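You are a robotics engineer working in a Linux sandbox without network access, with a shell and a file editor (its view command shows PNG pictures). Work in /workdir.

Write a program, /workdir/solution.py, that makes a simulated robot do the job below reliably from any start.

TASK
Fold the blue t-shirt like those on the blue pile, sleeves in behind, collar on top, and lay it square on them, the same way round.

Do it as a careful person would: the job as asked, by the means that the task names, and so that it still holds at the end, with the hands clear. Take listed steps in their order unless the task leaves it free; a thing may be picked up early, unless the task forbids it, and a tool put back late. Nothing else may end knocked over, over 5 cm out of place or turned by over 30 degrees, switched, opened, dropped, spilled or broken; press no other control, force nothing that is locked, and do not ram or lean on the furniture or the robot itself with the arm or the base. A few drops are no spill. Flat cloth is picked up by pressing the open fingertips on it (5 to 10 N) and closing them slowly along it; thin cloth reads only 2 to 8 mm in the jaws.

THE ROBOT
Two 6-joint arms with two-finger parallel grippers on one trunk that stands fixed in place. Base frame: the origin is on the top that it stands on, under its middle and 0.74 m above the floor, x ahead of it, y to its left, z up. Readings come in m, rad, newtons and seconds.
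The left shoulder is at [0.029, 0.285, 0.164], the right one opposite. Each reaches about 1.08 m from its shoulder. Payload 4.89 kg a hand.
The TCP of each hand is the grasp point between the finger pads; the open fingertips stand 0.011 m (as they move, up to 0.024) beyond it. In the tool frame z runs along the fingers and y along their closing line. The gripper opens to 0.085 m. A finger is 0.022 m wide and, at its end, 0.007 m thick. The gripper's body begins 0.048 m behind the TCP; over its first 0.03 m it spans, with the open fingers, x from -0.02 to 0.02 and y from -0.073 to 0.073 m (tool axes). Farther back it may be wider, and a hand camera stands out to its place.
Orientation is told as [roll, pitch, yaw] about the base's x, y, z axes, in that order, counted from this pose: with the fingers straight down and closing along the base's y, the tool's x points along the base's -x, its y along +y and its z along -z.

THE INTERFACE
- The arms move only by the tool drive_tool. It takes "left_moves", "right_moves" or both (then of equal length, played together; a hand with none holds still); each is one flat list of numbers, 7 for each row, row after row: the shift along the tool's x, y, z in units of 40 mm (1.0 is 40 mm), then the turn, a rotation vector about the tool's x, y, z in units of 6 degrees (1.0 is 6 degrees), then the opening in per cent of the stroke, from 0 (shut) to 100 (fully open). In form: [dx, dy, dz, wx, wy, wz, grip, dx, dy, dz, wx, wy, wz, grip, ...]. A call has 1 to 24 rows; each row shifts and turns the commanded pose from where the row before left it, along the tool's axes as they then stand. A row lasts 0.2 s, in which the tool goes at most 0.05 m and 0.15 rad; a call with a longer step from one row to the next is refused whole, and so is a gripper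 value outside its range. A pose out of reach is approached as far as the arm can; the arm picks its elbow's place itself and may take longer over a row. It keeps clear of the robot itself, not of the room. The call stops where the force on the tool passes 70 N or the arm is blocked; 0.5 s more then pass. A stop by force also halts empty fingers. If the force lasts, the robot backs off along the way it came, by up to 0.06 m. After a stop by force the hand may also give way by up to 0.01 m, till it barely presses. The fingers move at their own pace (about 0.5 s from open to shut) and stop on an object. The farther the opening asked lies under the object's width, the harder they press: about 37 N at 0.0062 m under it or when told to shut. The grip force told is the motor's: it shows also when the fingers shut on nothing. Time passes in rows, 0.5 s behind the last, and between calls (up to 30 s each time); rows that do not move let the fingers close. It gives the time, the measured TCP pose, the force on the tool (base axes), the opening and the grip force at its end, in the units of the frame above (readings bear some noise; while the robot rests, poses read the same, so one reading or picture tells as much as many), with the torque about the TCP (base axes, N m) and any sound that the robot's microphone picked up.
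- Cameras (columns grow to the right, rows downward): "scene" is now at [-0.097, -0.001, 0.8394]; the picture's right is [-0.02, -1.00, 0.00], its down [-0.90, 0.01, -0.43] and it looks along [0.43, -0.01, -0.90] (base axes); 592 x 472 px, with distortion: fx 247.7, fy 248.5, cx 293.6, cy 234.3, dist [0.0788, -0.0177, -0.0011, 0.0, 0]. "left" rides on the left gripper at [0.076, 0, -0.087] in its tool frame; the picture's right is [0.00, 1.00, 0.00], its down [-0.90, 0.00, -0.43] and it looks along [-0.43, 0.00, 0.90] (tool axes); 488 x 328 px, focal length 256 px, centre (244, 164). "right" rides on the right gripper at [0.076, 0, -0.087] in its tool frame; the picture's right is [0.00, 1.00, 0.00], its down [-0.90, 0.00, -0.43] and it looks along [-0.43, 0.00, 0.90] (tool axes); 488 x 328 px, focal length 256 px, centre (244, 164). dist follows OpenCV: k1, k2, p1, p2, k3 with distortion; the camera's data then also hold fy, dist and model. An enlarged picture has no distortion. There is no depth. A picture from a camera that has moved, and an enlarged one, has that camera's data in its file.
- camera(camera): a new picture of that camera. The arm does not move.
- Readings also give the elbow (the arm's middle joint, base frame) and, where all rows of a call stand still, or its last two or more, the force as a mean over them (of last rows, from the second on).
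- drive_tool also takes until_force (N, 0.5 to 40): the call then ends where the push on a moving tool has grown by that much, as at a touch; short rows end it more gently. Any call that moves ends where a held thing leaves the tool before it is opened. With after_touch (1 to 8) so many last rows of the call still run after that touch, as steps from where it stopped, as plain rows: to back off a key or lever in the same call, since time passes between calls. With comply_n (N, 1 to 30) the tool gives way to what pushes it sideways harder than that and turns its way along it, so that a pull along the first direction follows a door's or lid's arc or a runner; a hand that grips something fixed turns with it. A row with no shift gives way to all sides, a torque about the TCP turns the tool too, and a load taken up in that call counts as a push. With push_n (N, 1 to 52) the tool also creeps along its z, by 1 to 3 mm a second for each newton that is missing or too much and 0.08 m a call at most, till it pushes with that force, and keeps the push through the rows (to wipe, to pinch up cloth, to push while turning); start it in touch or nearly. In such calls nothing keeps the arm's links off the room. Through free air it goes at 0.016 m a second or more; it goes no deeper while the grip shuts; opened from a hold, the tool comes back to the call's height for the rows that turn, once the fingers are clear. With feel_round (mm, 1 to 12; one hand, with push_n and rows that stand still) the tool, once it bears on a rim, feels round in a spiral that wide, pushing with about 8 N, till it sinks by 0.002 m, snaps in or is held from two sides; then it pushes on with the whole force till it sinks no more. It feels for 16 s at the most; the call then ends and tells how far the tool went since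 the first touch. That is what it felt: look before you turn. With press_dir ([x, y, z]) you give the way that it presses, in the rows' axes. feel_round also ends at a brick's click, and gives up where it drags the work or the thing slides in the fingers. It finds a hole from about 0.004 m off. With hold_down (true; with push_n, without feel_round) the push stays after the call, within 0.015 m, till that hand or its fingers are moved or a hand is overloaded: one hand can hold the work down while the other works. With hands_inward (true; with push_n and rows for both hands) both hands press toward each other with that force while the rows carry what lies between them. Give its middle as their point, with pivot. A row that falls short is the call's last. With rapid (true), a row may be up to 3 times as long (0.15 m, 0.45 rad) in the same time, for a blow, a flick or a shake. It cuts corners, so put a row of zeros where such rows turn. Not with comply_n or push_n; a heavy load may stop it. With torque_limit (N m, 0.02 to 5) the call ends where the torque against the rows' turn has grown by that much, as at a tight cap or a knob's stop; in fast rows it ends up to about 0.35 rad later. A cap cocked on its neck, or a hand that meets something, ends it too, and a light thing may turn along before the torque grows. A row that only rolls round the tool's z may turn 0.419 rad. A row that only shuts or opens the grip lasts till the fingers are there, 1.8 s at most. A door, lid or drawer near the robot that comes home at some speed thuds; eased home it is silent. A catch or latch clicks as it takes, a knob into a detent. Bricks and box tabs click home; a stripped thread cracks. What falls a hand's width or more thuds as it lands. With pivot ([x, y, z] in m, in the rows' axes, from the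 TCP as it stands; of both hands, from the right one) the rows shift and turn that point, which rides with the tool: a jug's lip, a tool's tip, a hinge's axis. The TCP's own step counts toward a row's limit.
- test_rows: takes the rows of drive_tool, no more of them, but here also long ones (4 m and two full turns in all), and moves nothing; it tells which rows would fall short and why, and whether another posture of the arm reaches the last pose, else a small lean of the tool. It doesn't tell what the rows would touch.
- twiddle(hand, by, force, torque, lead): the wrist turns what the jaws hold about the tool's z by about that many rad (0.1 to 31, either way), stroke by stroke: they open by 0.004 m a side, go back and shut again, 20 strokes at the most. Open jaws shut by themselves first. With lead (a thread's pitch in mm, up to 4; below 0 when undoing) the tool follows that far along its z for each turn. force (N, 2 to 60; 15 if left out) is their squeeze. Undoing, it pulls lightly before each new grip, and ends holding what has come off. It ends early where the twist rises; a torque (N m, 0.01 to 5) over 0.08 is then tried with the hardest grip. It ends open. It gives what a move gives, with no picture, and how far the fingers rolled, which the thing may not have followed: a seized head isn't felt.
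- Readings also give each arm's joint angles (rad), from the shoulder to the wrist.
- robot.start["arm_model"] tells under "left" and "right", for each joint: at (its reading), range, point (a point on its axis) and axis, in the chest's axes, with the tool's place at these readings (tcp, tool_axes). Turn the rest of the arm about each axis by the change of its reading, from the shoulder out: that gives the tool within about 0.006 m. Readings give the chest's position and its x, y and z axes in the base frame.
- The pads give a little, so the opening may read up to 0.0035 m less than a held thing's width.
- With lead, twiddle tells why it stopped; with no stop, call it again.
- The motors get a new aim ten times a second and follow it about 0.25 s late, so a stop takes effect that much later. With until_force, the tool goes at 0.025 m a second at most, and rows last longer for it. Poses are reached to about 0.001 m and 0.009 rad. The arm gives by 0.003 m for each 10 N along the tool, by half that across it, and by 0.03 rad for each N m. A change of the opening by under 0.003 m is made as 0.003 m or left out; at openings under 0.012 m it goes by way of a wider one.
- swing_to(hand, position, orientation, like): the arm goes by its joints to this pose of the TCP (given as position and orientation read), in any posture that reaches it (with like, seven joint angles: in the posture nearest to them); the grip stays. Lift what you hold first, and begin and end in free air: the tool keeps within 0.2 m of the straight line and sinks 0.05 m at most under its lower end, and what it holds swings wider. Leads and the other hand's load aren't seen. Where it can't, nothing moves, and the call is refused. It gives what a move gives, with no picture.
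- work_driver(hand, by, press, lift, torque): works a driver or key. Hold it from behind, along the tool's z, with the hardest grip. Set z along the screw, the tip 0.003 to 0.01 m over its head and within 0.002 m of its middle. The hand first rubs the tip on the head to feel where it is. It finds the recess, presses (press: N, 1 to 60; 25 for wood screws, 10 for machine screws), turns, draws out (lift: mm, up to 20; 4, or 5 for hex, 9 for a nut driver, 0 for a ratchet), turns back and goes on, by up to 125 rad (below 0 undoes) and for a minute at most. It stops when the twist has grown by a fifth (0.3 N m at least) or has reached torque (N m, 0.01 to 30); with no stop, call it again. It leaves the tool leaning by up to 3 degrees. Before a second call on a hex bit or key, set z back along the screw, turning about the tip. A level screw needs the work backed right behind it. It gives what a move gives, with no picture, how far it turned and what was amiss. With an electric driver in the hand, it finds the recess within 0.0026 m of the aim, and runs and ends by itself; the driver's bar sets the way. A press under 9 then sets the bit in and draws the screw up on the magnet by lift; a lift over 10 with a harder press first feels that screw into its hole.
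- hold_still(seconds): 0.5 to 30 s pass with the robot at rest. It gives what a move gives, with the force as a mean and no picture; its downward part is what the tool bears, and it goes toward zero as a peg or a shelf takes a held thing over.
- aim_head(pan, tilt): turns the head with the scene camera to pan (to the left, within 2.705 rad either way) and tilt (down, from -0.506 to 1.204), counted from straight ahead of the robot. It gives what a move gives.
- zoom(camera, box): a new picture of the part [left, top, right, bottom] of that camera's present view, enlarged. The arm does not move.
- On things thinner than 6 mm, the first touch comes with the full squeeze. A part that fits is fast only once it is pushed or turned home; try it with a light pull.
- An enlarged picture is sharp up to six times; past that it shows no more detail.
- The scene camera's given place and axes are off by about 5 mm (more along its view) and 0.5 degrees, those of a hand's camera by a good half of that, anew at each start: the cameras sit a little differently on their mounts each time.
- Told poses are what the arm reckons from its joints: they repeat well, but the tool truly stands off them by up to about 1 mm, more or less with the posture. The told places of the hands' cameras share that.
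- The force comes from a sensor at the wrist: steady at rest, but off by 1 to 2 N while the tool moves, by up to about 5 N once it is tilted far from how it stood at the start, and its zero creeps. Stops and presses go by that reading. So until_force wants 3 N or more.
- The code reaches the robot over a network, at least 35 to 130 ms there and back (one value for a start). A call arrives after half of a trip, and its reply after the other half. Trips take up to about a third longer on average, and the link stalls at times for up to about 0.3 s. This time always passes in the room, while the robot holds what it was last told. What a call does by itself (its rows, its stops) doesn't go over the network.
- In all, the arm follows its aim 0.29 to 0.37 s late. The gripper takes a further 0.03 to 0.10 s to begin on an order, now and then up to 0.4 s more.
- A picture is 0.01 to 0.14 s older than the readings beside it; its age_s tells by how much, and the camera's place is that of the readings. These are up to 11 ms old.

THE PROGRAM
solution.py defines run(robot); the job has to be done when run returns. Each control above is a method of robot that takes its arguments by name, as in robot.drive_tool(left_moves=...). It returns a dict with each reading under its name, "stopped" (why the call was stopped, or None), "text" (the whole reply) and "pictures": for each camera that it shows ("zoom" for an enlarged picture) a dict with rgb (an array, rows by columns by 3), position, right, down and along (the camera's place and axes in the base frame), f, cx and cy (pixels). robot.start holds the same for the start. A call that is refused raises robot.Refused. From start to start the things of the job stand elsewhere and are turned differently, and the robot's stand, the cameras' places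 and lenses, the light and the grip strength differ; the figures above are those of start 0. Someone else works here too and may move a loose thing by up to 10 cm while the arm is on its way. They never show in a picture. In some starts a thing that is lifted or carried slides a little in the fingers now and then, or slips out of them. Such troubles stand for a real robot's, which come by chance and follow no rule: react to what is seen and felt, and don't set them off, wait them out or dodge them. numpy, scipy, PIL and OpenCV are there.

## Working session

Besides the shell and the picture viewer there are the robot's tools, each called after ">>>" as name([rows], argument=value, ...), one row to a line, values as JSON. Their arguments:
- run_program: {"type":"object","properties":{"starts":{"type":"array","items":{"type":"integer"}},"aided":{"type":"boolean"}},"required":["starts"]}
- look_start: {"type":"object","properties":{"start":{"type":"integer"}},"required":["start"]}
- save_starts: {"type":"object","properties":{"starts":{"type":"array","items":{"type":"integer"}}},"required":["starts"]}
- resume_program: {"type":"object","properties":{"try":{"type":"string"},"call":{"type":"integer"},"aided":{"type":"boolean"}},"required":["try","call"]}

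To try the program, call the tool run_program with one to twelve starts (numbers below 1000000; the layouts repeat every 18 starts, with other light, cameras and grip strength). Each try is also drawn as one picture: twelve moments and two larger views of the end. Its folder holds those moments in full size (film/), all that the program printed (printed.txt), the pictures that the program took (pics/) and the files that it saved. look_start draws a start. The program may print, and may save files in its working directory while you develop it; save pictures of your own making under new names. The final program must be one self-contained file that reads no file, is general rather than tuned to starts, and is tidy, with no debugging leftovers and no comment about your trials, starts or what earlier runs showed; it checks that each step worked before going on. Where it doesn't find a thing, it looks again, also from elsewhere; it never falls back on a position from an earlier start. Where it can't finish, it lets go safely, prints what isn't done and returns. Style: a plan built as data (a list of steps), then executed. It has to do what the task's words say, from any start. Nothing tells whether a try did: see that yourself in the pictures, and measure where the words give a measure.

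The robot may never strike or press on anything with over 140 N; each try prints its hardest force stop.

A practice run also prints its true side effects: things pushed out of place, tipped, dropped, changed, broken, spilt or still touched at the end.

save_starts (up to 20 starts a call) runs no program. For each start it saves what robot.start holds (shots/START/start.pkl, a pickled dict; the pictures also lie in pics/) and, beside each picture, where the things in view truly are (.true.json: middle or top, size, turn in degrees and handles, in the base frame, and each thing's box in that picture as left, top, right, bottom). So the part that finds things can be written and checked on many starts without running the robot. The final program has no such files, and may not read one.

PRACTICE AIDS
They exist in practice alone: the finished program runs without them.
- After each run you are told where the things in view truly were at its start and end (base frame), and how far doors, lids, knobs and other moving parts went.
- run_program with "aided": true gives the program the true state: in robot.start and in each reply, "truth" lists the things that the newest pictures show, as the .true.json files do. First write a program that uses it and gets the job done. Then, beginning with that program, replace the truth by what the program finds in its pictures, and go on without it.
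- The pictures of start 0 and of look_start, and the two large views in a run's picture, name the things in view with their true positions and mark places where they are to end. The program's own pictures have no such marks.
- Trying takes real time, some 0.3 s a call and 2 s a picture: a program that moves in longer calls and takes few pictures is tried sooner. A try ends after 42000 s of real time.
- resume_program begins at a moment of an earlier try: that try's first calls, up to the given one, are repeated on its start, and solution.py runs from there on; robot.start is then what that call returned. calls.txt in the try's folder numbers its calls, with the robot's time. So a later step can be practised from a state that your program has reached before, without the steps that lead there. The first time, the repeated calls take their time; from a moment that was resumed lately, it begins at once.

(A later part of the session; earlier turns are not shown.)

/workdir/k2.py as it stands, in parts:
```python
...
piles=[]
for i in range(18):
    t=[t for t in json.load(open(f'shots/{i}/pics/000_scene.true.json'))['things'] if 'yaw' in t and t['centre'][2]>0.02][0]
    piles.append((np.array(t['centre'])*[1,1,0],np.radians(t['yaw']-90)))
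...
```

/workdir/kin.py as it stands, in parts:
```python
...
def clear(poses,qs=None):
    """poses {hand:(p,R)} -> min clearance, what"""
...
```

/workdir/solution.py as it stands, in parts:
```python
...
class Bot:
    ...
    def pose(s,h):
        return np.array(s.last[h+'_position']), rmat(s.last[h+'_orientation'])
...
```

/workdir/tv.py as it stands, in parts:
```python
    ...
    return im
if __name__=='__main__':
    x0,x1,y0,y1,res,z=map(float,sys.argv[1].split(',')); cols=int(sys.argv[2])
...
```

View /workdir/my/m.png

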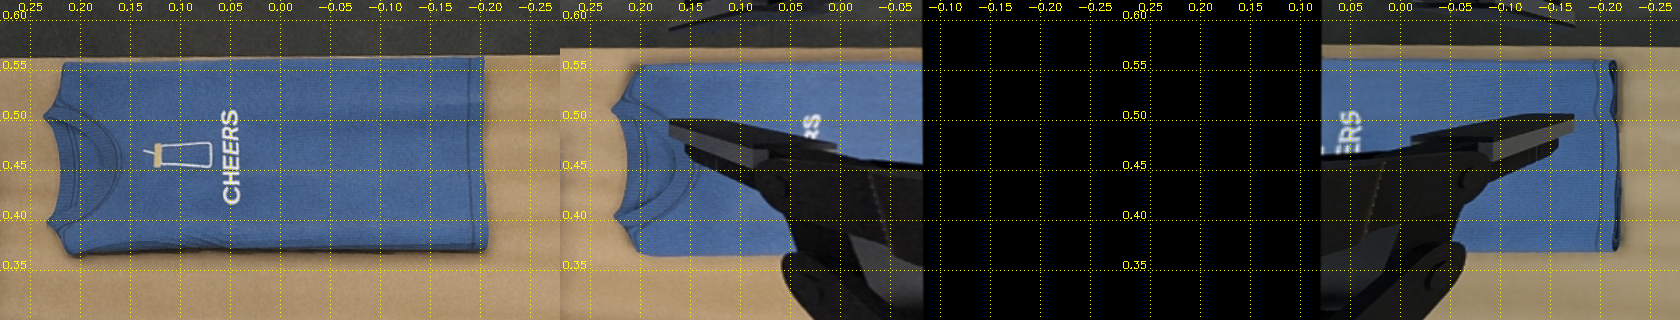

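```bash
cd /workdir; cat > lib1.py <<'EOF'
import time
import cv2
import numpy as np
from scipy.spatial.transform import Rotation as Rot
T0=time.time()
HANDS=('left','right')
DOWN=np.diag([-1.,1.,-1.])
def axes_of(pose):
    return Rot.from_euler('ZXY',pose[3:6]).as_matrix()@DOWN
def unit(a): return np.array([np.cos(a),np.sin(a)])
def bar(c,z,angle,half,tilt=0.,lean=(0.,0.),grip=0.):
    n=unit(angle); c=np.array(c[:2],float)
    return {'left':np.r_[c+half*n,z,angle-np.pi,-tilt,lean[0],grip],'right':np.r_[c-half*n,z,angle,tilt,lean[1],grip]}
def tipped(b,depth=0.024):
    out={}
    for h,p in b.items():
        p=p.copy(); z=axes_of(p)[:,2]; p[:3]+=depth*(np.array([0,0,-1])-z); out[h]=p
    return out
def edit(b,dz=0.,grip=None,back=0.,out=0.):
    o={}
    for h,p in b.items():
        p=p.copy(); p[2]+=dz; p[:3]-=back*axes_of(p)[:,2]; p[:2]-=out*unit(p[3])
        if grip is not None: p[6]=grip
        o[h]=p
    return o
def between(start,ways,step=0.045,turn=0.14):
    rows=[]; cur=start
    for w in ways:
        n=1
        for h in w:
            d=w[h]-cur[h]
            n=max(n,int(np.ceil(np.linalg.norm(d[:3])/step-1e-6)),int(np.ceil(np.linalg.norm(d[3:6])/turn*(1.0+0.3*bool(abs(d[4])+abs(d[5])>0.01 and abs(d[3])>0.01))-1e-6)))
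        rows+=[{h:cur[h]+(w[h]-cur[h])*(i+1)/n for h in w} for i in range(n)]; cur=w
    return rows
class Bot:
    def __init__(s,robot):
        s.r=robot; s.last=robot.start; s.at={h:np.zeros(7) for h in HANDS}; s.sync()
        for h in HANDS:
            g=100*s.last[h+'_finger_gap']/0.0853; s.at[h][6]=min(100.,g) if g>14 else 0.
            j=s.last[h+'_joint angles']; est=j[6]-j[0]
            s.at[h][3]+=2*np.pi*np.round((est-s.at[h][3])/(2*np.pi))
    def measured(s,h):
        R=Rot.from_euler('xyz',s.last[h+'_orientation']).as_matrix()@DOWN
        F=R.T@np.array(s.last[h+'_ft_force'])
        return np.array(s.last[h+'_position'])-R@(F*[1.5e-4,1.5e-4,3e-4]),R
    def sync(s):
        for h in HANDS:
            p,R=s.measured(h); e=Rot.from_matrix(R@DOWN).as_euler('ZXY')
            e[0]+=2*np.pi*np.round((s.at[h][3]-e[0])/(2*np.pi)); s.at[h]=np.r_[p,e,s.at[h][6]]
    def play(s,rows,**kw):
        for i in range(0,len(rows),24):
            part=rows[i:i+24]; args={}
            for h in part[0]:
                p,R=s.measured(h); out=[]
                for row in part:
                    q,Q=row[h][:3],axes_of(row[h])
                    out+=[*(R.T@(q-p)/0.04),*(Rot.from_matrix(R.T@Q).as_rotvec()/np.radians(6)),row[h][6]]; p,R=q,Q
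                args[h+'_moves']=[float(v) for v in out]
            s.last=s.r.drive_tool(**args,**kw)
            s.at.update({h:p.copy() for h,p in part[-1].items()}); s.sync()
            extra=[k for k in s.last if not k.startswith(('left_','right_','chest','head','left joints','right joints')) and k not in('stopped','text','t','truth','pictures')]
            if extra: print('  EXTRA',[(k,s.last[k]) for k in extra])
            if s.last['stopped']: print('  STOPPED',s.last['stopped']); return False
        return True
    def move(s,*ways,step=0.045,**kw): return s.play(between(s.at,ways,step),**kw)
    def show(s,tag=''):
        L=s.last
        print(tag,'t=%.1f (%d)'%(L['t'],time.time()-T0),*['| %s F%s g%.1f'%(np.round(L[h+'_position'],3).tolist(),np.round(L[h+'_ft_force']).astype(int).tolist(),1000*L[h+'_finger_gap']) for h in HANDS])
    def pinch(s,force=7,n=5):
        a=dict(s.at); g=a['left'][6]
        return s.play([a]*3+[edit(a,grip=g*(1-(i+1)/n)) for i in range(n)],push_n=force)
def project(pic,P):
    P=np.atleast_2d(P)-pic['position']
    x=P@pic['right']/(P@pic['along']); y=P@pic['down']/(P@pic['along'])
    if pic.get('dist') is not None:
        k1,k2,p1,p2,k3=pic['dist']; r2=x*x+y*y; k=1+k1*r2+k2*r2*r2+k3*r2**3
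        x,y=x*k+2*p1*x*y+p2*(r2+2*x*x), y*k+p1*(r2+2*y*y)+2*p2*x*y
    return np.stack([pic['f']*x+pic['cx'],pic.get('fy',pic['f'])*y+pic['cy']],1)
def snap(b,c=(0.33,0.1,0.02),half=0.47):
    if not hasattr(b,'scene'): b.scene=b.r.start.get('pictures',{}).get('scene') or b.r.camera(camera='scene')['pictures']['scene']
    pic=b.scene; u,v=project(pic,c)[0]; s=pic['f']*half/np.linalg.norm(np.array(c)-pic['position'])
    return b.r.zoom(camera='scene',box=[max(0,int(u-s)),max(0,int(v-s*.8)),min(591,int(u+s)),min(471,int(v+s*.8))])
def shirt_truth(res): return [t for t in res['truth'] if t['name']=='blue t-shirt'][0]
def pile_truth(res):
    t=[t for t in res['truth'] if 'yaw' in t and t['centre'][2]>0.02][0]
    return np.array(t['centre'][:2]),np.radians(t['yaw']-90)
def shirt_frame(res):
    T=shirt_truth(res); c=np.array(T['own_corners'])[:,:2]; o=np.array(T['neck'][:2]); e=(c[0]+c[1])/2-o
    return o,np.arctan2(e[1],e[0])
def tr(res,tag=''):
    try:
        T=shirt_truth(res); print('   T',tag,T['own_corners'],'neck',T['neck'],'top',T['top_z'],[(t['centre'][:2],t['yaw']) for t in res['truth'] if 'yaw' in t and t['centre'][2]>0.02])
    except Exception as e: print('   no truth',tag)
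    return res
STARTS={0.5336:0,0.5131:1,0.5485:2,0.5379:3,0.538:4,0.5132:5,0.5134:6,0.6301:7,0.6506:8,0.6764:9,0.5073:10,0.6342:11,0.5812:12,0.5298:13,0.5056:14,0.5384:16,0.5841:17}
def variant(robot):
    p=robot.start['left_position']
    return 15 if p[0]==0.5379 and p[2]>0.3 else STARTS.get(p[0],-1)
EOF
cat > mk.sh <<'EOF'
#!/bin/bash
cat lib1.py "$1" > solution.py
EOF
cat > e4.py <<'EOF'
Q=np.pi/2
def op1(o,a,side,lean,s0=0.022):
    ex,ey=unit(a),unit(a+Q); s1=0.418
    c=o+ex*(s0+s1)/2+side*0.097*ey; H=(s1-s0)/2; ang=a+(np.pi if side>0 else 0)
    L=(lean,0) if side>0 else (0,lean)
    P=tipped(bar(c,0.030,ang,H,0,L,36))
    hover=edit(P,dz=0.13)
    H2=H+0.003
    def B(x,y,z,f,tilt=0): return tipped(bar((x,y),z,ang+(Q-ang)*f,H2,tilt,L))
    lift=[B(c[0]+0.025,c[1]*0.85,0.09,0),B(0.41,c[1]*0.4,0.2,0.16),B(0.46,0,0.3,0.4),B(0.50,0,0.37,0.65),B(0.57,0,0.40,1)]
    lay=[B(0.55,0,0.37,1),B(0.42,0,0.27,1),B(0.32,0,0.21,1)]
    back=[B(0.39,0,0.20,1,0.15),B(0.45,0,0.13,1,0.35),B(0.515,0,0.06,1,0.5),B(0.535,0,0.04,1,0.5)]
    return hover,P,lift,lay,back
def op2(o,a,pc,pa,lean,inset,opening):
    ex=unit(a); c=o+0.22*ex; ang=a+Q; H=0.095-inset; L=(0,lean)
    P=tipped(bar(c,0.038,ang,H,0,L,opening)); end=pa+Q; f=unit(pa)
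    def B(p,z,k,tilt=0): return tipped(bar(p,z,ang+(end-ang)*k,H+0.001,tilt,L))
    lift=[B(c,0.26,0),B((c+pc)/2+[0.03,0],0.33,0.6,0.35),B(pc-0.02*f,0.33,1,0.7),B(pc-0.11*f,0.305,1,0.7)]
    lay=[B(pc+d*f,z,1,0.7) for d,z in ((-0.10,0.275),(0.005,0.175),(0.08,0.10),(0.10,0.08))]
    return edit(P,dz=0.12),P,lift,lay
def looks(b,tag,**k):
    b.r.camera(camera='left'); b.r.camera(camera='right'); return tr(snap(b,**k),tag)
def run(robot):
    b=Bot(robot); v=variant(robot); print('wall',time.strftime('%X'),v)
    tr(snap(b),'start')
    o,a=shirt_frame(robot.start)
    side=1 if o[1]>-0.06 else -1
    lean1=0.3 if side<0 or o[1]>0.03 else 0
    lean2=0.3 if v%2 else 0; inset=0.02 if v%4<2 else 0.03; opening=(40,55,70)[v%3]
    print('variant',side,lean1,lean2,inset,opening)
    hover,P,lift,lay,back=op1(o,a,side,lean1)
    b.move(hover); o,a=shirt_frame(looks(b,'hover'))
    hover,P,lift,lay,back=op1(o,a,side,lean1)
    b.move(edit(P,dz=0.04),P); b.pinch(); b.show('pinch1')
    b.move(*lift); b.show('hang')
    tr(snap(b),'hang')
    b.move(*lay,step=0.035); looks(b,'turn')
    b.move(*back,step=0.03); b.show('laid')
    op=edit(back[-1],grip=30)
    b.move(op,op,edit(op,back=0.03),step=0.015)
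    pc,pa=pile_truth(tr(snap(b),'released'))
    view=edit(bar((0.45,0),0.24,Q,0.2),grip=100)
    b.move(edit(op,back=0.08),view); res=looks(b,'strip')
    o,a=shirt_frame(res)
    b.move({'left':np.r_[pc[0]+0.03,pc[1]+0.02,0.22,-0.3,0,0.4,100],'right':view['right']}); robot.camera(camera='left')
    hover,P,lift,lay=op2(o,a,pc,pa,lean2,inset,opening)
    b.move(hover); res=looks(b,'hover2')
    b.move(edit(P,dz=0.04),P); b.pinch(8,6); b.show('pinch2')
    b.move(*lift[:2]); b.show('carry'); pc,pa=pile_truth(looks(b,'carry'))
    hover,P,lift,lay=op2(o,a,pc,pa,lean2,inset,opening)
    b.move(*lift[2:]); b.show('over'); looks(b,'over')
    b.move(*lay,step=0.025); b.show('laid'); looks(b,'laid')
    op=edit(lay[-1],grip=35)
    b.move(op,op,edit(op,back=0.04),step=0.015)
    b.move(edit(op,back=0.08,dz=0.03),{'left':np.r_[pc[0]+0.03,pc[1]+0.02,0.24,-0.3,0,0.4,100],'right':np.r_[0.42,0.0,0.15,Q,0,-0.5,100]})
    looks(b,'end',c=(*pc,0.05),half=0.2); b.show('end')
EOF
./mk.sh e4.py
cat > chk.py <<'EOF'
import kin,json,pickle,numpy as np
from solution import *
def worst(rows,qs):
    w=(1,'')
    for i,r in enumerate(rows):
        o,qs=kin.clear({h:(p[:3],axes_of(p)) for h,p in r.items()},qs)
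        if o[0][0]<w[0]: w=(o[0][0],o[0][1]+' %d/%d'%(i,len(rows)))
    return '%.3f %s'%w,qs
if __name__=='__main__':
  for i in range(18):
    d=pickle.load(open(f'shots/{i}/start.pkl','rb')); res={'truth':json.load(open(f'shots/{i}/pics/000_scene.true.json'))['things']}
    class R: start=d
    b=Bot(R); qs={h:d[h+'_joint angles'] for h in HANDS}
    o,a=shirt_frame(res); pc,pa=pile_truth(res); v=i
    side=1 if o[1]>-0.06 else -1
    lean1=0.3 if side<0 or o[1]>0.03 else 0
    lean2=0.3 if v%2 else 0
    hover,P,lift,lay,back=op1(o,a,side,lean1)
    h2,P2,l2,lay2=op2(np.array([0.45,0.21*side]),-side*Q,pc,pa,lean2,0.03,40)
    view=edit(bar((0.45,0),0.24,Q,0.2),grip=100)
    cur=b.at; out=[]
    for ways in ([hover,P],lift+lay+back,[view,{'left':np.r_[pc[0]+0.03,pc[1]+0.02,0.22,-0.3,0,0.4,100],'right':view['right']},h2,P2],l2+lay2,[{'left':np.r_[pc[0]+0.03,pc[1]+0.02,0.24,-0.3,0,0.4,100],'right':np.r_[0.42,0.0,0.15,Q,0,-0.5,100]}]):
        w,qs=worst(between(cur,ways,0.09,0.3),qs); out.append(w); cur=ways[-1]
    print(i,side,' | '.join(out))
EOF
python3 chk.py
```

```text
0 1 0.030 left cam mast 9/12 | 0.023 left el wall 13/20 | -0.017 Lw2 Rw3 21/24 | -0.959 right reach 12/19 | -1.032 right reach 3/7
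1 1 -0.015 left el wall 9/13 | 0.024 right el wall 13/20 | -0.059 Lw2 Rw3 21/24 | -0.943 right reach 9/21 | -1.031 right reach 3/6
2 -1 -0.031 right el wall 10/13 | 0.023 left el wall 13/20 | -0.017 Lw2 Rw2 15/17 | -0.947 right reach 7/18 | -1.002 right reach 2/6
3 -1 -0.036 right el wall 10/13 | 0.023 left el wall 13/20 | -0.054 Lw3 Rw2 16/18 | -0.924 right reach 8/20 | -1.013 right reach 3/7
4 1 0.021 left cam mast 10/13 | 0.023 left el wall 13/20 | -0.017 Lw2 Rw3 21/24 | -0.953 right reach 11/21 | -0.999 right reach 2/6
5 1 0.003 left el wall 8/13 | 0.023 left el wall 13/20 | -0.059 Lw2 Rw3 21/24 | -0.929 right reach 9/19 | -1.011 right reach 3/7
6 1 -0.002 left el wall 8/13 | 0.023 left el wall 13/20 | -0.017 Lw2 Rw3 21/24 | -0.966 right reach 13/20 | -1.034 right reach 3/7
7 1 0.025 left el wall 9/13 | 0.023 left el wall 14/21 | -0.059 Lw2 Rw3 21/24 | -0.916 right reach 10/21 | -1.027 right reach 3/6
8 -1 -0.060 right el wall 10/13 | 0.015 right el wall 0/20 | -0.017 Lw2 Rw2 15/17 | -0.950 right reach 13/20 | -1.030 right reach 3/7
9 1 0.005 left cam mast 10/13 | 0.010 left cam mast 0/20 | -0.059 Lw2 Rw3 21/24 | -0.932 right reach 9/20 | -1.007 right reach 3/7
10 1 -0.019 left el wall 6/13 | 0.003 left cam mast 0/21 | -0.017 Lw2 Rw3 21/24 | -1.022 right reach 12/19 | -1.008 right reach 2/8
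11 1 -0.008 left cam mast 10/13 | -0.004 left cam mast 0/21 | -0.059 Lw2 Rw3 21/24 | -0.941 right reach 9/20 | -1.011 right reach 3/7
12 1 0.005 left el wall 9/13 | 0.023 left el wall 13/20 | -0.017 Lw2 Rw3 21/24 | -0.196 right reach 10/19 | 0.097 Lw3 Rw3 0/7
13 1 0.007 left el wall 9/13 | 0.023 left el wall 13/20 | -0.059 Lw2 Rw3 21/24 | -0.911 right reach 10/21 | -1.024 right reach 3/6
14 -1 -0.048 right el wall 10/13 | 0.023 left el wall 13/20 | -0.017 Lw2 Rw2 15/17 | -1.004 right reach 13/20 | -1.027 right reach 3/8
15 1 0.005 left cam mast 10/13 | 0.005 left cam mast 0/21 | -0.059 Lw2 Rw3 21/24 | -0.913 right reach 10/21 | -1.026 right reach 3/6
16 1 0.024 left el wall 9/13 | 0.023 left el wall 14/21 | -0.017 Lw2 Rw3 21/24 | -0.017 Lw2 Rw3 0/18 | 0.093 Lw3 Rw3 0/8
17 -1 -0.037 right el wall 10/13 | 0.023 left el wall 13/20 | -0.054 Lw3 Rw2 16/18 | -0.925 right reach 7/18 | -1.030 right reach 3/6
```

```bash
cd /workdir; python3 - <<'EOF'
s=open('lib1.py').read()
s=s.replace("est=j[6]-j[0]","est=(j[6]-j[0])*(1 if h=='left' else -1)")
s=s.replace("    def move(s,*ways","""    def test(s,*ways):
        args={}
        for h in ways[0]:
            p,R=s.measured(h); out=[]
            for row in ways:
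                q,Q=row[h][:3],axes_of(row[h])
                out+=[*(R.T@(q-p)/0.04),*(Rot.from_matrix(R.T@Q).as_rotvec()/np.radians(6)),row[h][6]]; p,R=q,Q
            args[h+'_moves']=[float(v) for v in out]
        r=s.r.test_rows(**args); return r['text']
    def move(s,*ways""")
open('lib1.py','w').write(s)
EOF
cat > e5.py <<'EOF'
Q=np.pi/2
import re
def short(t):
    m=re.findall(r'(left|right) hand would fall short: [^(]*\(row (\d+): ([^;]*); short by ([\d.]+) m',t)
    return ';'.join('%s r%s %s %s'%(a[0],r,w.replace('the arm would meet','m').replace('the ',''),d) for a,r,w,d in m) if m else ('ok' if 'fall short:' not in t else t)
def run(robot):
    b=Bot(robot)
    b.move({'left':np.r_[0.25,0.05,0.12,0,0,0,36],'right':np.r_[0.52,0.0,0.2,1.5,0,0,36]})
    print(b.test({'left':np.r_[0.25,0.05,0.1,0,0,0,36]}))
    print(b.test({'left':np.r_[0.2,0.0,0.03,0,0,0,36]},{'left':np.r_[0.03,0.0,0.03,0,0,0,36]}))
    for lean in (0,0.3):
        for y in (-0.1,-0.05,0,0.03,0.06,0.1,0.15,0.2):
            P=[tipped({'left':np.r_[x,y,0.03,0,0,lean,36]}) for x in (0.22,0.0)]
            print('mast',lean,y,short(b.test(*P)))
    b.move(bar((0.46,0),0.15,0.8,0.15,0,(0,0),36))
    for ang in (0,0.3,0.6):
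        for lean in ((0,0),(0,-0.3),(-0.2,-0.2),(-0.3,-0.3)):
            print('pair',ang,lean,short(b.test(*[tipped(bar((0.45,0),0.04,ang,H,0,lean,50)) for H in (0.13,0.02)])))
    b.move(bar((0.42,0.25),0.33,Q,0.1,0.7,(0,-0.3),0))
    for pc,pa in (((0.316,0.467),19),((0.299,0.445),-9),((0.305,0.371),-4),((0.411,0.4),-13),((0.356,0.4),26),((0.25,0.45),0),((0.22,0.42),0),((0.4,0.52),0)):
        pc=np.array(pc); pa=np.radians(pa); f=unit(pa)
        for tilt in (0.5,0.7,0.9):
            print('pile',pc,tilt,[short(b.test(*[tipped(bar(pc+d*f,z,pa+Q,0.07,tilt,(0,lean))) for d,z in ((0,0.33),(-0.11,0.3),(0,0.175),(0.1,0.08))])) for lean in (0,-0.2,-0.4)])
EOF
./mk.sh e5.py
```

```text
(no output)
```

>>> run_program(starts=[5], aided=true)

```text
start 5: the program ran to its end; ended at 15 s after 105 calls; force stops 0; side effects: none; picture: runs/005_start5/film.png
truly, at the start (base frame, m): blue t-shirt middle [0.309, -0.005, 0.002], its own corners (two of the hem, then the upper outer ends) [[0.54, -0.172, 0.002], [0.54, 0.161, 0.002], [0.194, 0.247, 0.003], [0.194, -0.257, 0.003]], the middle of its top edge [0.106, -0.005, 0.002], 100% lying open; folded blue t-shirt middle [0.396, 0.384, 0.031], turned 84.0 degrees; folded blue t-shirt middle [0.386, 0.386, 0.01], turned 81.0 degrees
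truly, at the end (base frame, m): blue t-shirt middle [0.309, -0.005, 0.002], its own corners (two of the hem, then the upper outer ends) [[0.54, -0.172, 0.002], [0.54, 0.161, 0.002], [0.194, 0.247, 0.003], [0.194, -0.257, 0.003]], the middle of its top edge [0.106, -0.005, 0.002], 100% lying open; folded blue t-shirt middle [0.396, 0.384, 0.031], turned 84.0 degrees; folded blue t-shirt middle [0.386, 0.386, 0.01], turned 81.0 degrees
'ok', 'ok']
pile [0.305 0.371] 0.5 ['ok', 'ok', 'ok']
pile [0.305 0.371] 0.7 ['ok', 'ok', 'ok']
pile [0.305 0.371] 0.9 ['r r1 joint 3 at its end (1 is at shoulder) 0.019', 'ok', 'ok']
pile [0.411 0.4  ] 0.5 ['r r1 joint 3 at its end (1 is at shoulder) 0.037', 'ok', 'ok']
pile [0.411 0.4  ] 0.7 ['r r1 joint 3 at its end (1 is at shoulder) 0.05', 'ok', 'ok']
pile [0.411 0.4  ] 0.9 ['r r1 joint 3 at its end (1 is at shoulder) 0.062', 'ok', 'ok']
pile [0.356 0.4  ] 0.5 ['r r1 joint 3 at its end (1 is at shoulder) 0.102', 'r r1 joint 3 at its end (1 is at shoulder) 0.079', 'r r1 joint 3 at its end (1 is at shoulder) 0.041']
pile [0.356 0.4  ] 0.7 ['r r1 joint 3 at its end (1 is at shoulder) 0.116', 'r r1 joint 3 at its end (1 is at shoulder) 0.098', 'r r1 joint 3 at its end (1 is at shoulder) 0.071']
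pile [0.356 0.4  ] 0.9 ['r r1 joint 3 at its end (1 is at shoulder) 0.127', 'r r1 joint 3 at its end (1 is at shoulder) 0.111', 'r r1 joint 3 at its end (1 is at shoulder) 0.091']
pile [0.25 0.45] 0.5 ['l r3 m other arm 0.13;r r1 joint 3 at its end (1 is at shoulder) 0.056', 'r r3 m other arm 0.15', 'r r3 m other arm 0.151']
pile [0.25 0.45] 0.7 ['r r1 joint 3 at its end (1 is at shoulder) 0.074', 'r r3 m other arm 0.138', 'r r3 m other arm 0.139']
pile [0.25 0.45] 0.9 ['r r1 joint 3 at its end (1 is at shoulder) 0.092', 'r r1 joint 3 at its end (1 is at shoulder) 0.005', 'r r3 m other arm 0.12']
pile [0.22 0.42] 0.5 ['l r2 m other arm 0.012;r r2 m other arm 0.025', 'l r3 m other arm 0.147;r r3 m other arm 0.152', 'l r3 m other arm 0.116;r r3 m other arm 0.164']
pile [0.22 0.42] 0.7 ['l r3 m other arm 0.151;r r1 joint 3 at its end (1 is at shoulder) 0.023', 'l r3 m other arm 0.15;r r3 m other arm 0.161', 'l r3 m other arm 0.148;r r3 m other arm 0.163']
pile [0.22 0.42] 0.9 ['l r3 m other arm 0.157;r r1 joint 3 at its end (1 is at shoulder) 0.044', 'l r3 m other arm 0.14;r r2 m other arm 0.02', 'l r3 m other arm 0.157;r r2 m other arm 0.024']
pile [0.4  0.52] 0.5 ['r r1 joint 3 at its end (1 is at shoulder) 0.172', 'r r1 joint 3 at its end (1 is at shoulder) 0.134', 'r r1 joint 3 at its end (1 is at shoulder) 0.07']
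pile [0.4  0.52] 0.7 ['r r1 joint 3 at its end (1 is at shoulder) 0.183', 'r r1 joint 3 at its end (1 is at shoulder) 0.149', 'r r1 joint 3 at its end (1 is at shoulder) 0.095']
pile [0.4  0.52] 0.9 ['r r1 joint 3 at its end (1 is at shoulder) 0.193', 'r r1 joint 3 at its end (1 is at shoulder) 0.164', 'r r1 joint 3 at its end (1 is at shoulder) 0.117']
```

```bash
cd /workdir; R=$(ls -d runs/* | tail -1); cut -c1-260 $R/printed.txt | head -32
```

```text
every row is in reach
left hand would fall short: row 2 (row 2: the arm would meet the robot's body; short by 0.078 m and 0.0 rad; no clear posture reaches the last pose from here)
mast 0 -0.1 l r2 m robot's body 0.043
mast 0 -0.05 l r2 m robot's body 0.062
mast 0 0 l r2 m robot's body 0.109
mast 0 0.03 l r2 m robot's body 0.095
mast 0 0.06 l r2 m robot's body 0.055
mast 0 0.1 ok
mast 0 0.15 ok
mast 0 0.2 l r2 m robot's body 0.172
mast 0.3 -0.1 ok
mast 0.3 -0.05 l r2 m robot's body 0.051
mast 0.3 0 l r2 m robot's body 0.062
mast 0.3 0.03 l r2 m robot's body 0.058
mast 0.3 0.06 l r2 m robot's body 0.044
mast 0.3 0.1 ok
mast 0.3 0.15 ok
mast 0.3 0.2 l r2 m robot's body 0.058
pair 0 (0, 0) l r2 m other arm 0.05;r r2 m other arm 0.05
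pair 0 (0, -0.3) l r2 m other arm 0.02;r r2 m other arm 0.012
pair 0 (-0.2, -0.2) l r2 m other arm 0.011
pair 0 (-0.3, -0.3) ok
pair 0.3 (0, 0) l r2 m other arm 0.026;r r2 m other arm 0.026
pair 0.3 (0, -0.3) ok
pair 0.3 (-0.2, -0.2) ok
pair 0.3 (-0.3, -0.3) ok
pair 0.6 (0, 0) l r2 m other arm 0.028;r r2 m other arm 0.024
pair 0.6 (0, -0.3) ok
pair 0.6 (-0.2, -0.2) ok
pair 0.6 (-0.3, -0.3) ok
pile [0.316 0.467] 0.5 ['r r1 joint 3 at its end (1 is at shoulder) 0.141', 'r r1 joint 3 at its end (1 is at shoulder) 0.107', 'r r1 joint 3 at its end (1 is at shoulder) 0.052']
pile [0.316 0.467] 0.7 ['r r1 joint 3 at its end (1 is at shoulder) 0.155', 'r r1 joint 3 at its end (1 is at shoulder) 0.129', 'r r1 joint 3 at its end (1 is at shoulder) 0.086']
```

```bash
cd /workdir; sed -n 32,40p runs/005_start5/printed.txt | cut -c1-250; cat > k3.py <<'EOF'
import kin,json,pickle,numpy as np
from lib1 import *
from k2 import piles
Q=np.pi/2
def B(p,z,ang,H,tl,trr,ll,lr):
    b=bar(p,z,ang,H,0,(ll,lr)); b['left'][4]=-tl; b['right'][4]=trr; return tipped(b)
for tl,trr,ll,lr in ((0.7,0.7,0,-0.5),(0.7,0.5,0,-0.5),(0.7,0.5,0,-0.7),(0.7,0.7,0,-0.7),(0.8,0.6,-0.2,-0.6),(0.8,0.6,0.2,-0.6)):
    print(tl,trr,ll,lr)
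    for i in (1,3,10,13,14,7,2):
        c,a=piles[i]; f=unit(a); s=''
        for d,z in ((-0.11,0.30),(0.0,0.18),(0.10,0.08)):
            r=B(c[:2]+d*f,z,a+Q,0.073,tl,trr,ll,lr)
            o,q=kin.clear({h:(p[:3],axes_of(p)) for h,p in r.items()},{'left':[0,-.2,0,2.1,1.9,1.57,-1.5],'right':[1.1,0.6,0,1.0,1.6,1.57,-.5]})
            s+=' | %.3f %-16s q4 %.2f'%(*o[0],q['right'][3])
        print('  %2d'%i,s)
EOF
python3 k3.py
```

```text
pile [0.316 0.467] 0.7 ['r r1 joint 3 at its end (1 is at shoulder) 0.155', 'r r1 joint 3 at its end (1 is at shoulder) 0.129', 'r r1 joint 3 at its end (1 is at shoulder) 0.086']
pile [0.316 0.467] 0.9 ['r r1 joint 3 at its end (1 is at shoulder) 0.166', 'r r1 joint 3 at its end (1 is at shoulder) 0.145', 'r r1 joint 3 at its end (1 is at shoulder) 0.112']
pile [0.299 0.445] 0.5 ['r r1 joint 3 at its end (1 is at shoulder) 0.039', 'ok', 'ok']
pile [0.299 0.445] 0.7 ['r r1 joint 3 at its end (1 is at shoulder) 0.052', 'ok', 'ok']
pile [0.299 0.445] 0.9 ['r r1 joint 3 at its end (1 is at shoulder) 0.063', 'ok', 'ok']
pile [0.305 0.371] 0.5 ['ok', 'ok', 'ok']
pile [0.305 0.371] 0.7 ['ok', 'ok', 'ok']
pile [0.305 0.371] 0.9 ['r r1 joint 3 at its end (1 is at shoulder) 0.019', 'ok', 'ok']
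pile [0.411 0.4  ] 0.5 ['r r1 joint 3 at its end (1 is at shoulder) 0.037', 'ok', 'ok']
0.7 0.7 0 -0.5
   1  | 0.057 Lup Rfing        q4 0.76 | 0.092 right up mast    q4 0.40 | -0.431 right reach      q4 0.03
   3  | 0.047 Lup Rfing        q4 1.49 | 0.102 left sh table    q4 1.47 | 0.085 right grip table q4 1.33
  10  | 0.032 Lup Rcam         q4 1.30 | 0.084 right el mast    q4 1.33 | 0.085 right grip table q4 1.23
  13  | 0.096 left el wall     q4 0.76 | 0.102 left sh table    q4 0.28 | -0.928 right reach      q4 0.03
  14  | 0.098 right el mast    q4 1.29 | 0.102 left sh table    q4 1.29 | 0.085 right grip table q4 1.16
   7  | 0.100 right el mast    q4 0.85 | 0.102 left sh table    q4 0.51 | -0.419 right reach      q4 0.03
   2  | 0.102 left sh table    q4 0.96 | 0.102 left sh table    q4 0.72 | -0.209 right reach      q4 0.03
0.7 0.5 0 -0.5
   1  | 0.056 Lup Rfing        q4 0.91 | 0.076 right el mast    q4 0.69 | -0.206 right reach      q4 0.03
   3  | 0.046 Lup Rfing        q4 1.50 | 0.102 left sh table    q4 1.52 | 0.094 left grip table  q4 1.42
  10  | 0.024 Lup Rcam         q4 1.28 | 0.074 right el mast    q4 1.35 | 0.094 left grip table  q4 1.29
  13  | 0.096 right el mast    q4 0.96 | 0.102 left sh table    q4 0.69 | -0.274 right reach      q4 0.03
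  14  | 0.094 right el mast    q4 1.29 | 0.102 left sh table    q4 1.33 | 0.094 left grip table  q4 1.24
   7  | 0.097 right el mast    q4 1.01 | 0.102 left sh table    q4 0.79 | -0.106 right reach      q4 0.03
   2  | 0.102 right el mast    q4 1.09 | 0.102 left sh table    q4 0.92 | 0.094 left grip table  q4 0.51
0.7 0.5 0 -0.7
   1  | 0.054 Lup Rfing        q4 1.19 | 0.093 right el mast    q4 0.99 | 0.091 right cam table  q4 0.58
   3  | 0.044 Lup Rfing        q4 1.69 | 0.102 left sh table    q4 1.70 | 0.091 right cam table  q4 1.59
  10  | 0.006 Lup Rcam         q4 1.48 | 0.075 Lsh Rgrip        q4 1.53 | 0.091 right cam table  q4 1.46
  13  | 0.096 left el wall     q4 1.19 | 0.102 left sh table    q4 0.95 | 0.091 right cam table  q4 0.42
  14  | 0.102 Lup Rgrip        q4 1.49 | 0.102 left sh table    q4 1.52 | 0.091 right cam table  q4 1.41
   7  | 0.102 left sh table    q4 1.26 | 0.102 left sh table    q4 1.05 | 0.091 right cam table  q4 0.63
   2  | 0.102 left sh table    q4 1.33 | 0.102 left sh table    q4 1.16 | 0.091 right cam table  q4 0.83
0.7 0.7 0 -0.7
   1  | 0.055 Lup Rfing        q4 1.09 | 0.097 right el mast    q4 0.84 | 0.077 right grip table q4 0.15
   3  | 0.045 Lup Rfing        q4 1.69 | 0.102 left sh table    q4 1.67 | 0.077 right grip table q4 1.53
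  10  | 0.010 Lup Rcam         q4 1.49 | 0.084 Lsh Rcam         q4 1.51 | 0.077 right grip table q4 1.42
  13  | 0.096 left el wall     q4 1.05 | 0.102 left sh table    q4 0.73 | -0.274 right reach      q4 0.03
  14  | 0.102 left sh table    q4 1.50 | 0.102 left sh table    q4 1.49 | 0.077 right grip table q4 1.36
   7  | 0.102 left sh table    q4 1.13 | 0.102 left sh table    q4 0.87 | 0.077 right grip table q4 0.21
   2  | 0.102 left sh table    q4 1.24 | 0.102 left sh table    q4 1.03 | 0.077 right grip table q4 0.61
0.8 0.6 -0.2 -0.6
   1  | 0.032 Lup Rfing        q4 1.00 | 0.087 right el mast    q4 0.76 | -0.161 right reach      q4 0.03
   3  | 0.021 Lup Rfing        q4 1.60 | 0.102 Lsh Rfing        q4 1.60 | 0.083 left grip table  q4 1.47
  10  | -0.000 Lup Rcam         q4 1.39 | 0.072 Lup Rgrip        q4 1.44 | 0.084 left grip table  q4 1.36
  13  | 0.091 left self up fing q4 1.00 | 0.102 left sh table    q4 0.70 | -0.282 right reach      q4 0.03
  14  | 0.086 Lup Rgrip        q4 1.40 | 0.102 left sh table    q4 1.42 | 0.083 left grip table  q4 1.30
   7  | 0.102 left sh table    q4 1.07 | 0.102 left sh table    q4 0.82 | 0.083 left grip table  q4 0.10
   2  | 0.102 left sh table    q4 1.16 | 0.102 left sh table    q4 0.97 | 0.083 left grip table  q4 0.55
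0.8 0.6 0.2 -0.6
   1  | 0.075 right el mast    q4 1.00 | 0.087 right el mast    q4 0.76 | -0.161 right reach      q4 0.03
   3  | 0.065 Lup Rfing        q4 1.60 | 0.102 left sh table    q4 1.60 | 0.083 left grip table  q4 1.47
  10  | 0.039 Lup Rcam         q4 1.39 | 0.082 right el mast    q4 1.44 | 0.083 left grip table  q4 1.36
  13  | 0.102 left sh table    q4 1.00 | 0.102 left sh table    q4 0.70 | -0.282 right reach      q4 0.03
  14  | 0.101 right el mast    q4 1.40 | 0.102 left sh table    q4 1.42 | 0.084 left grip table  q4 1.30
   7  | 0.102 left sh table    q4 1.07 | 0.102 left sh table    q4 0.82 | 0.084 left grip table  q4 0.10
   2  | 0.102 left sh table    q4 1.16 | 0.102 left sh table    q4 0.97 | 0.084 left grip table  q4 0.55
```

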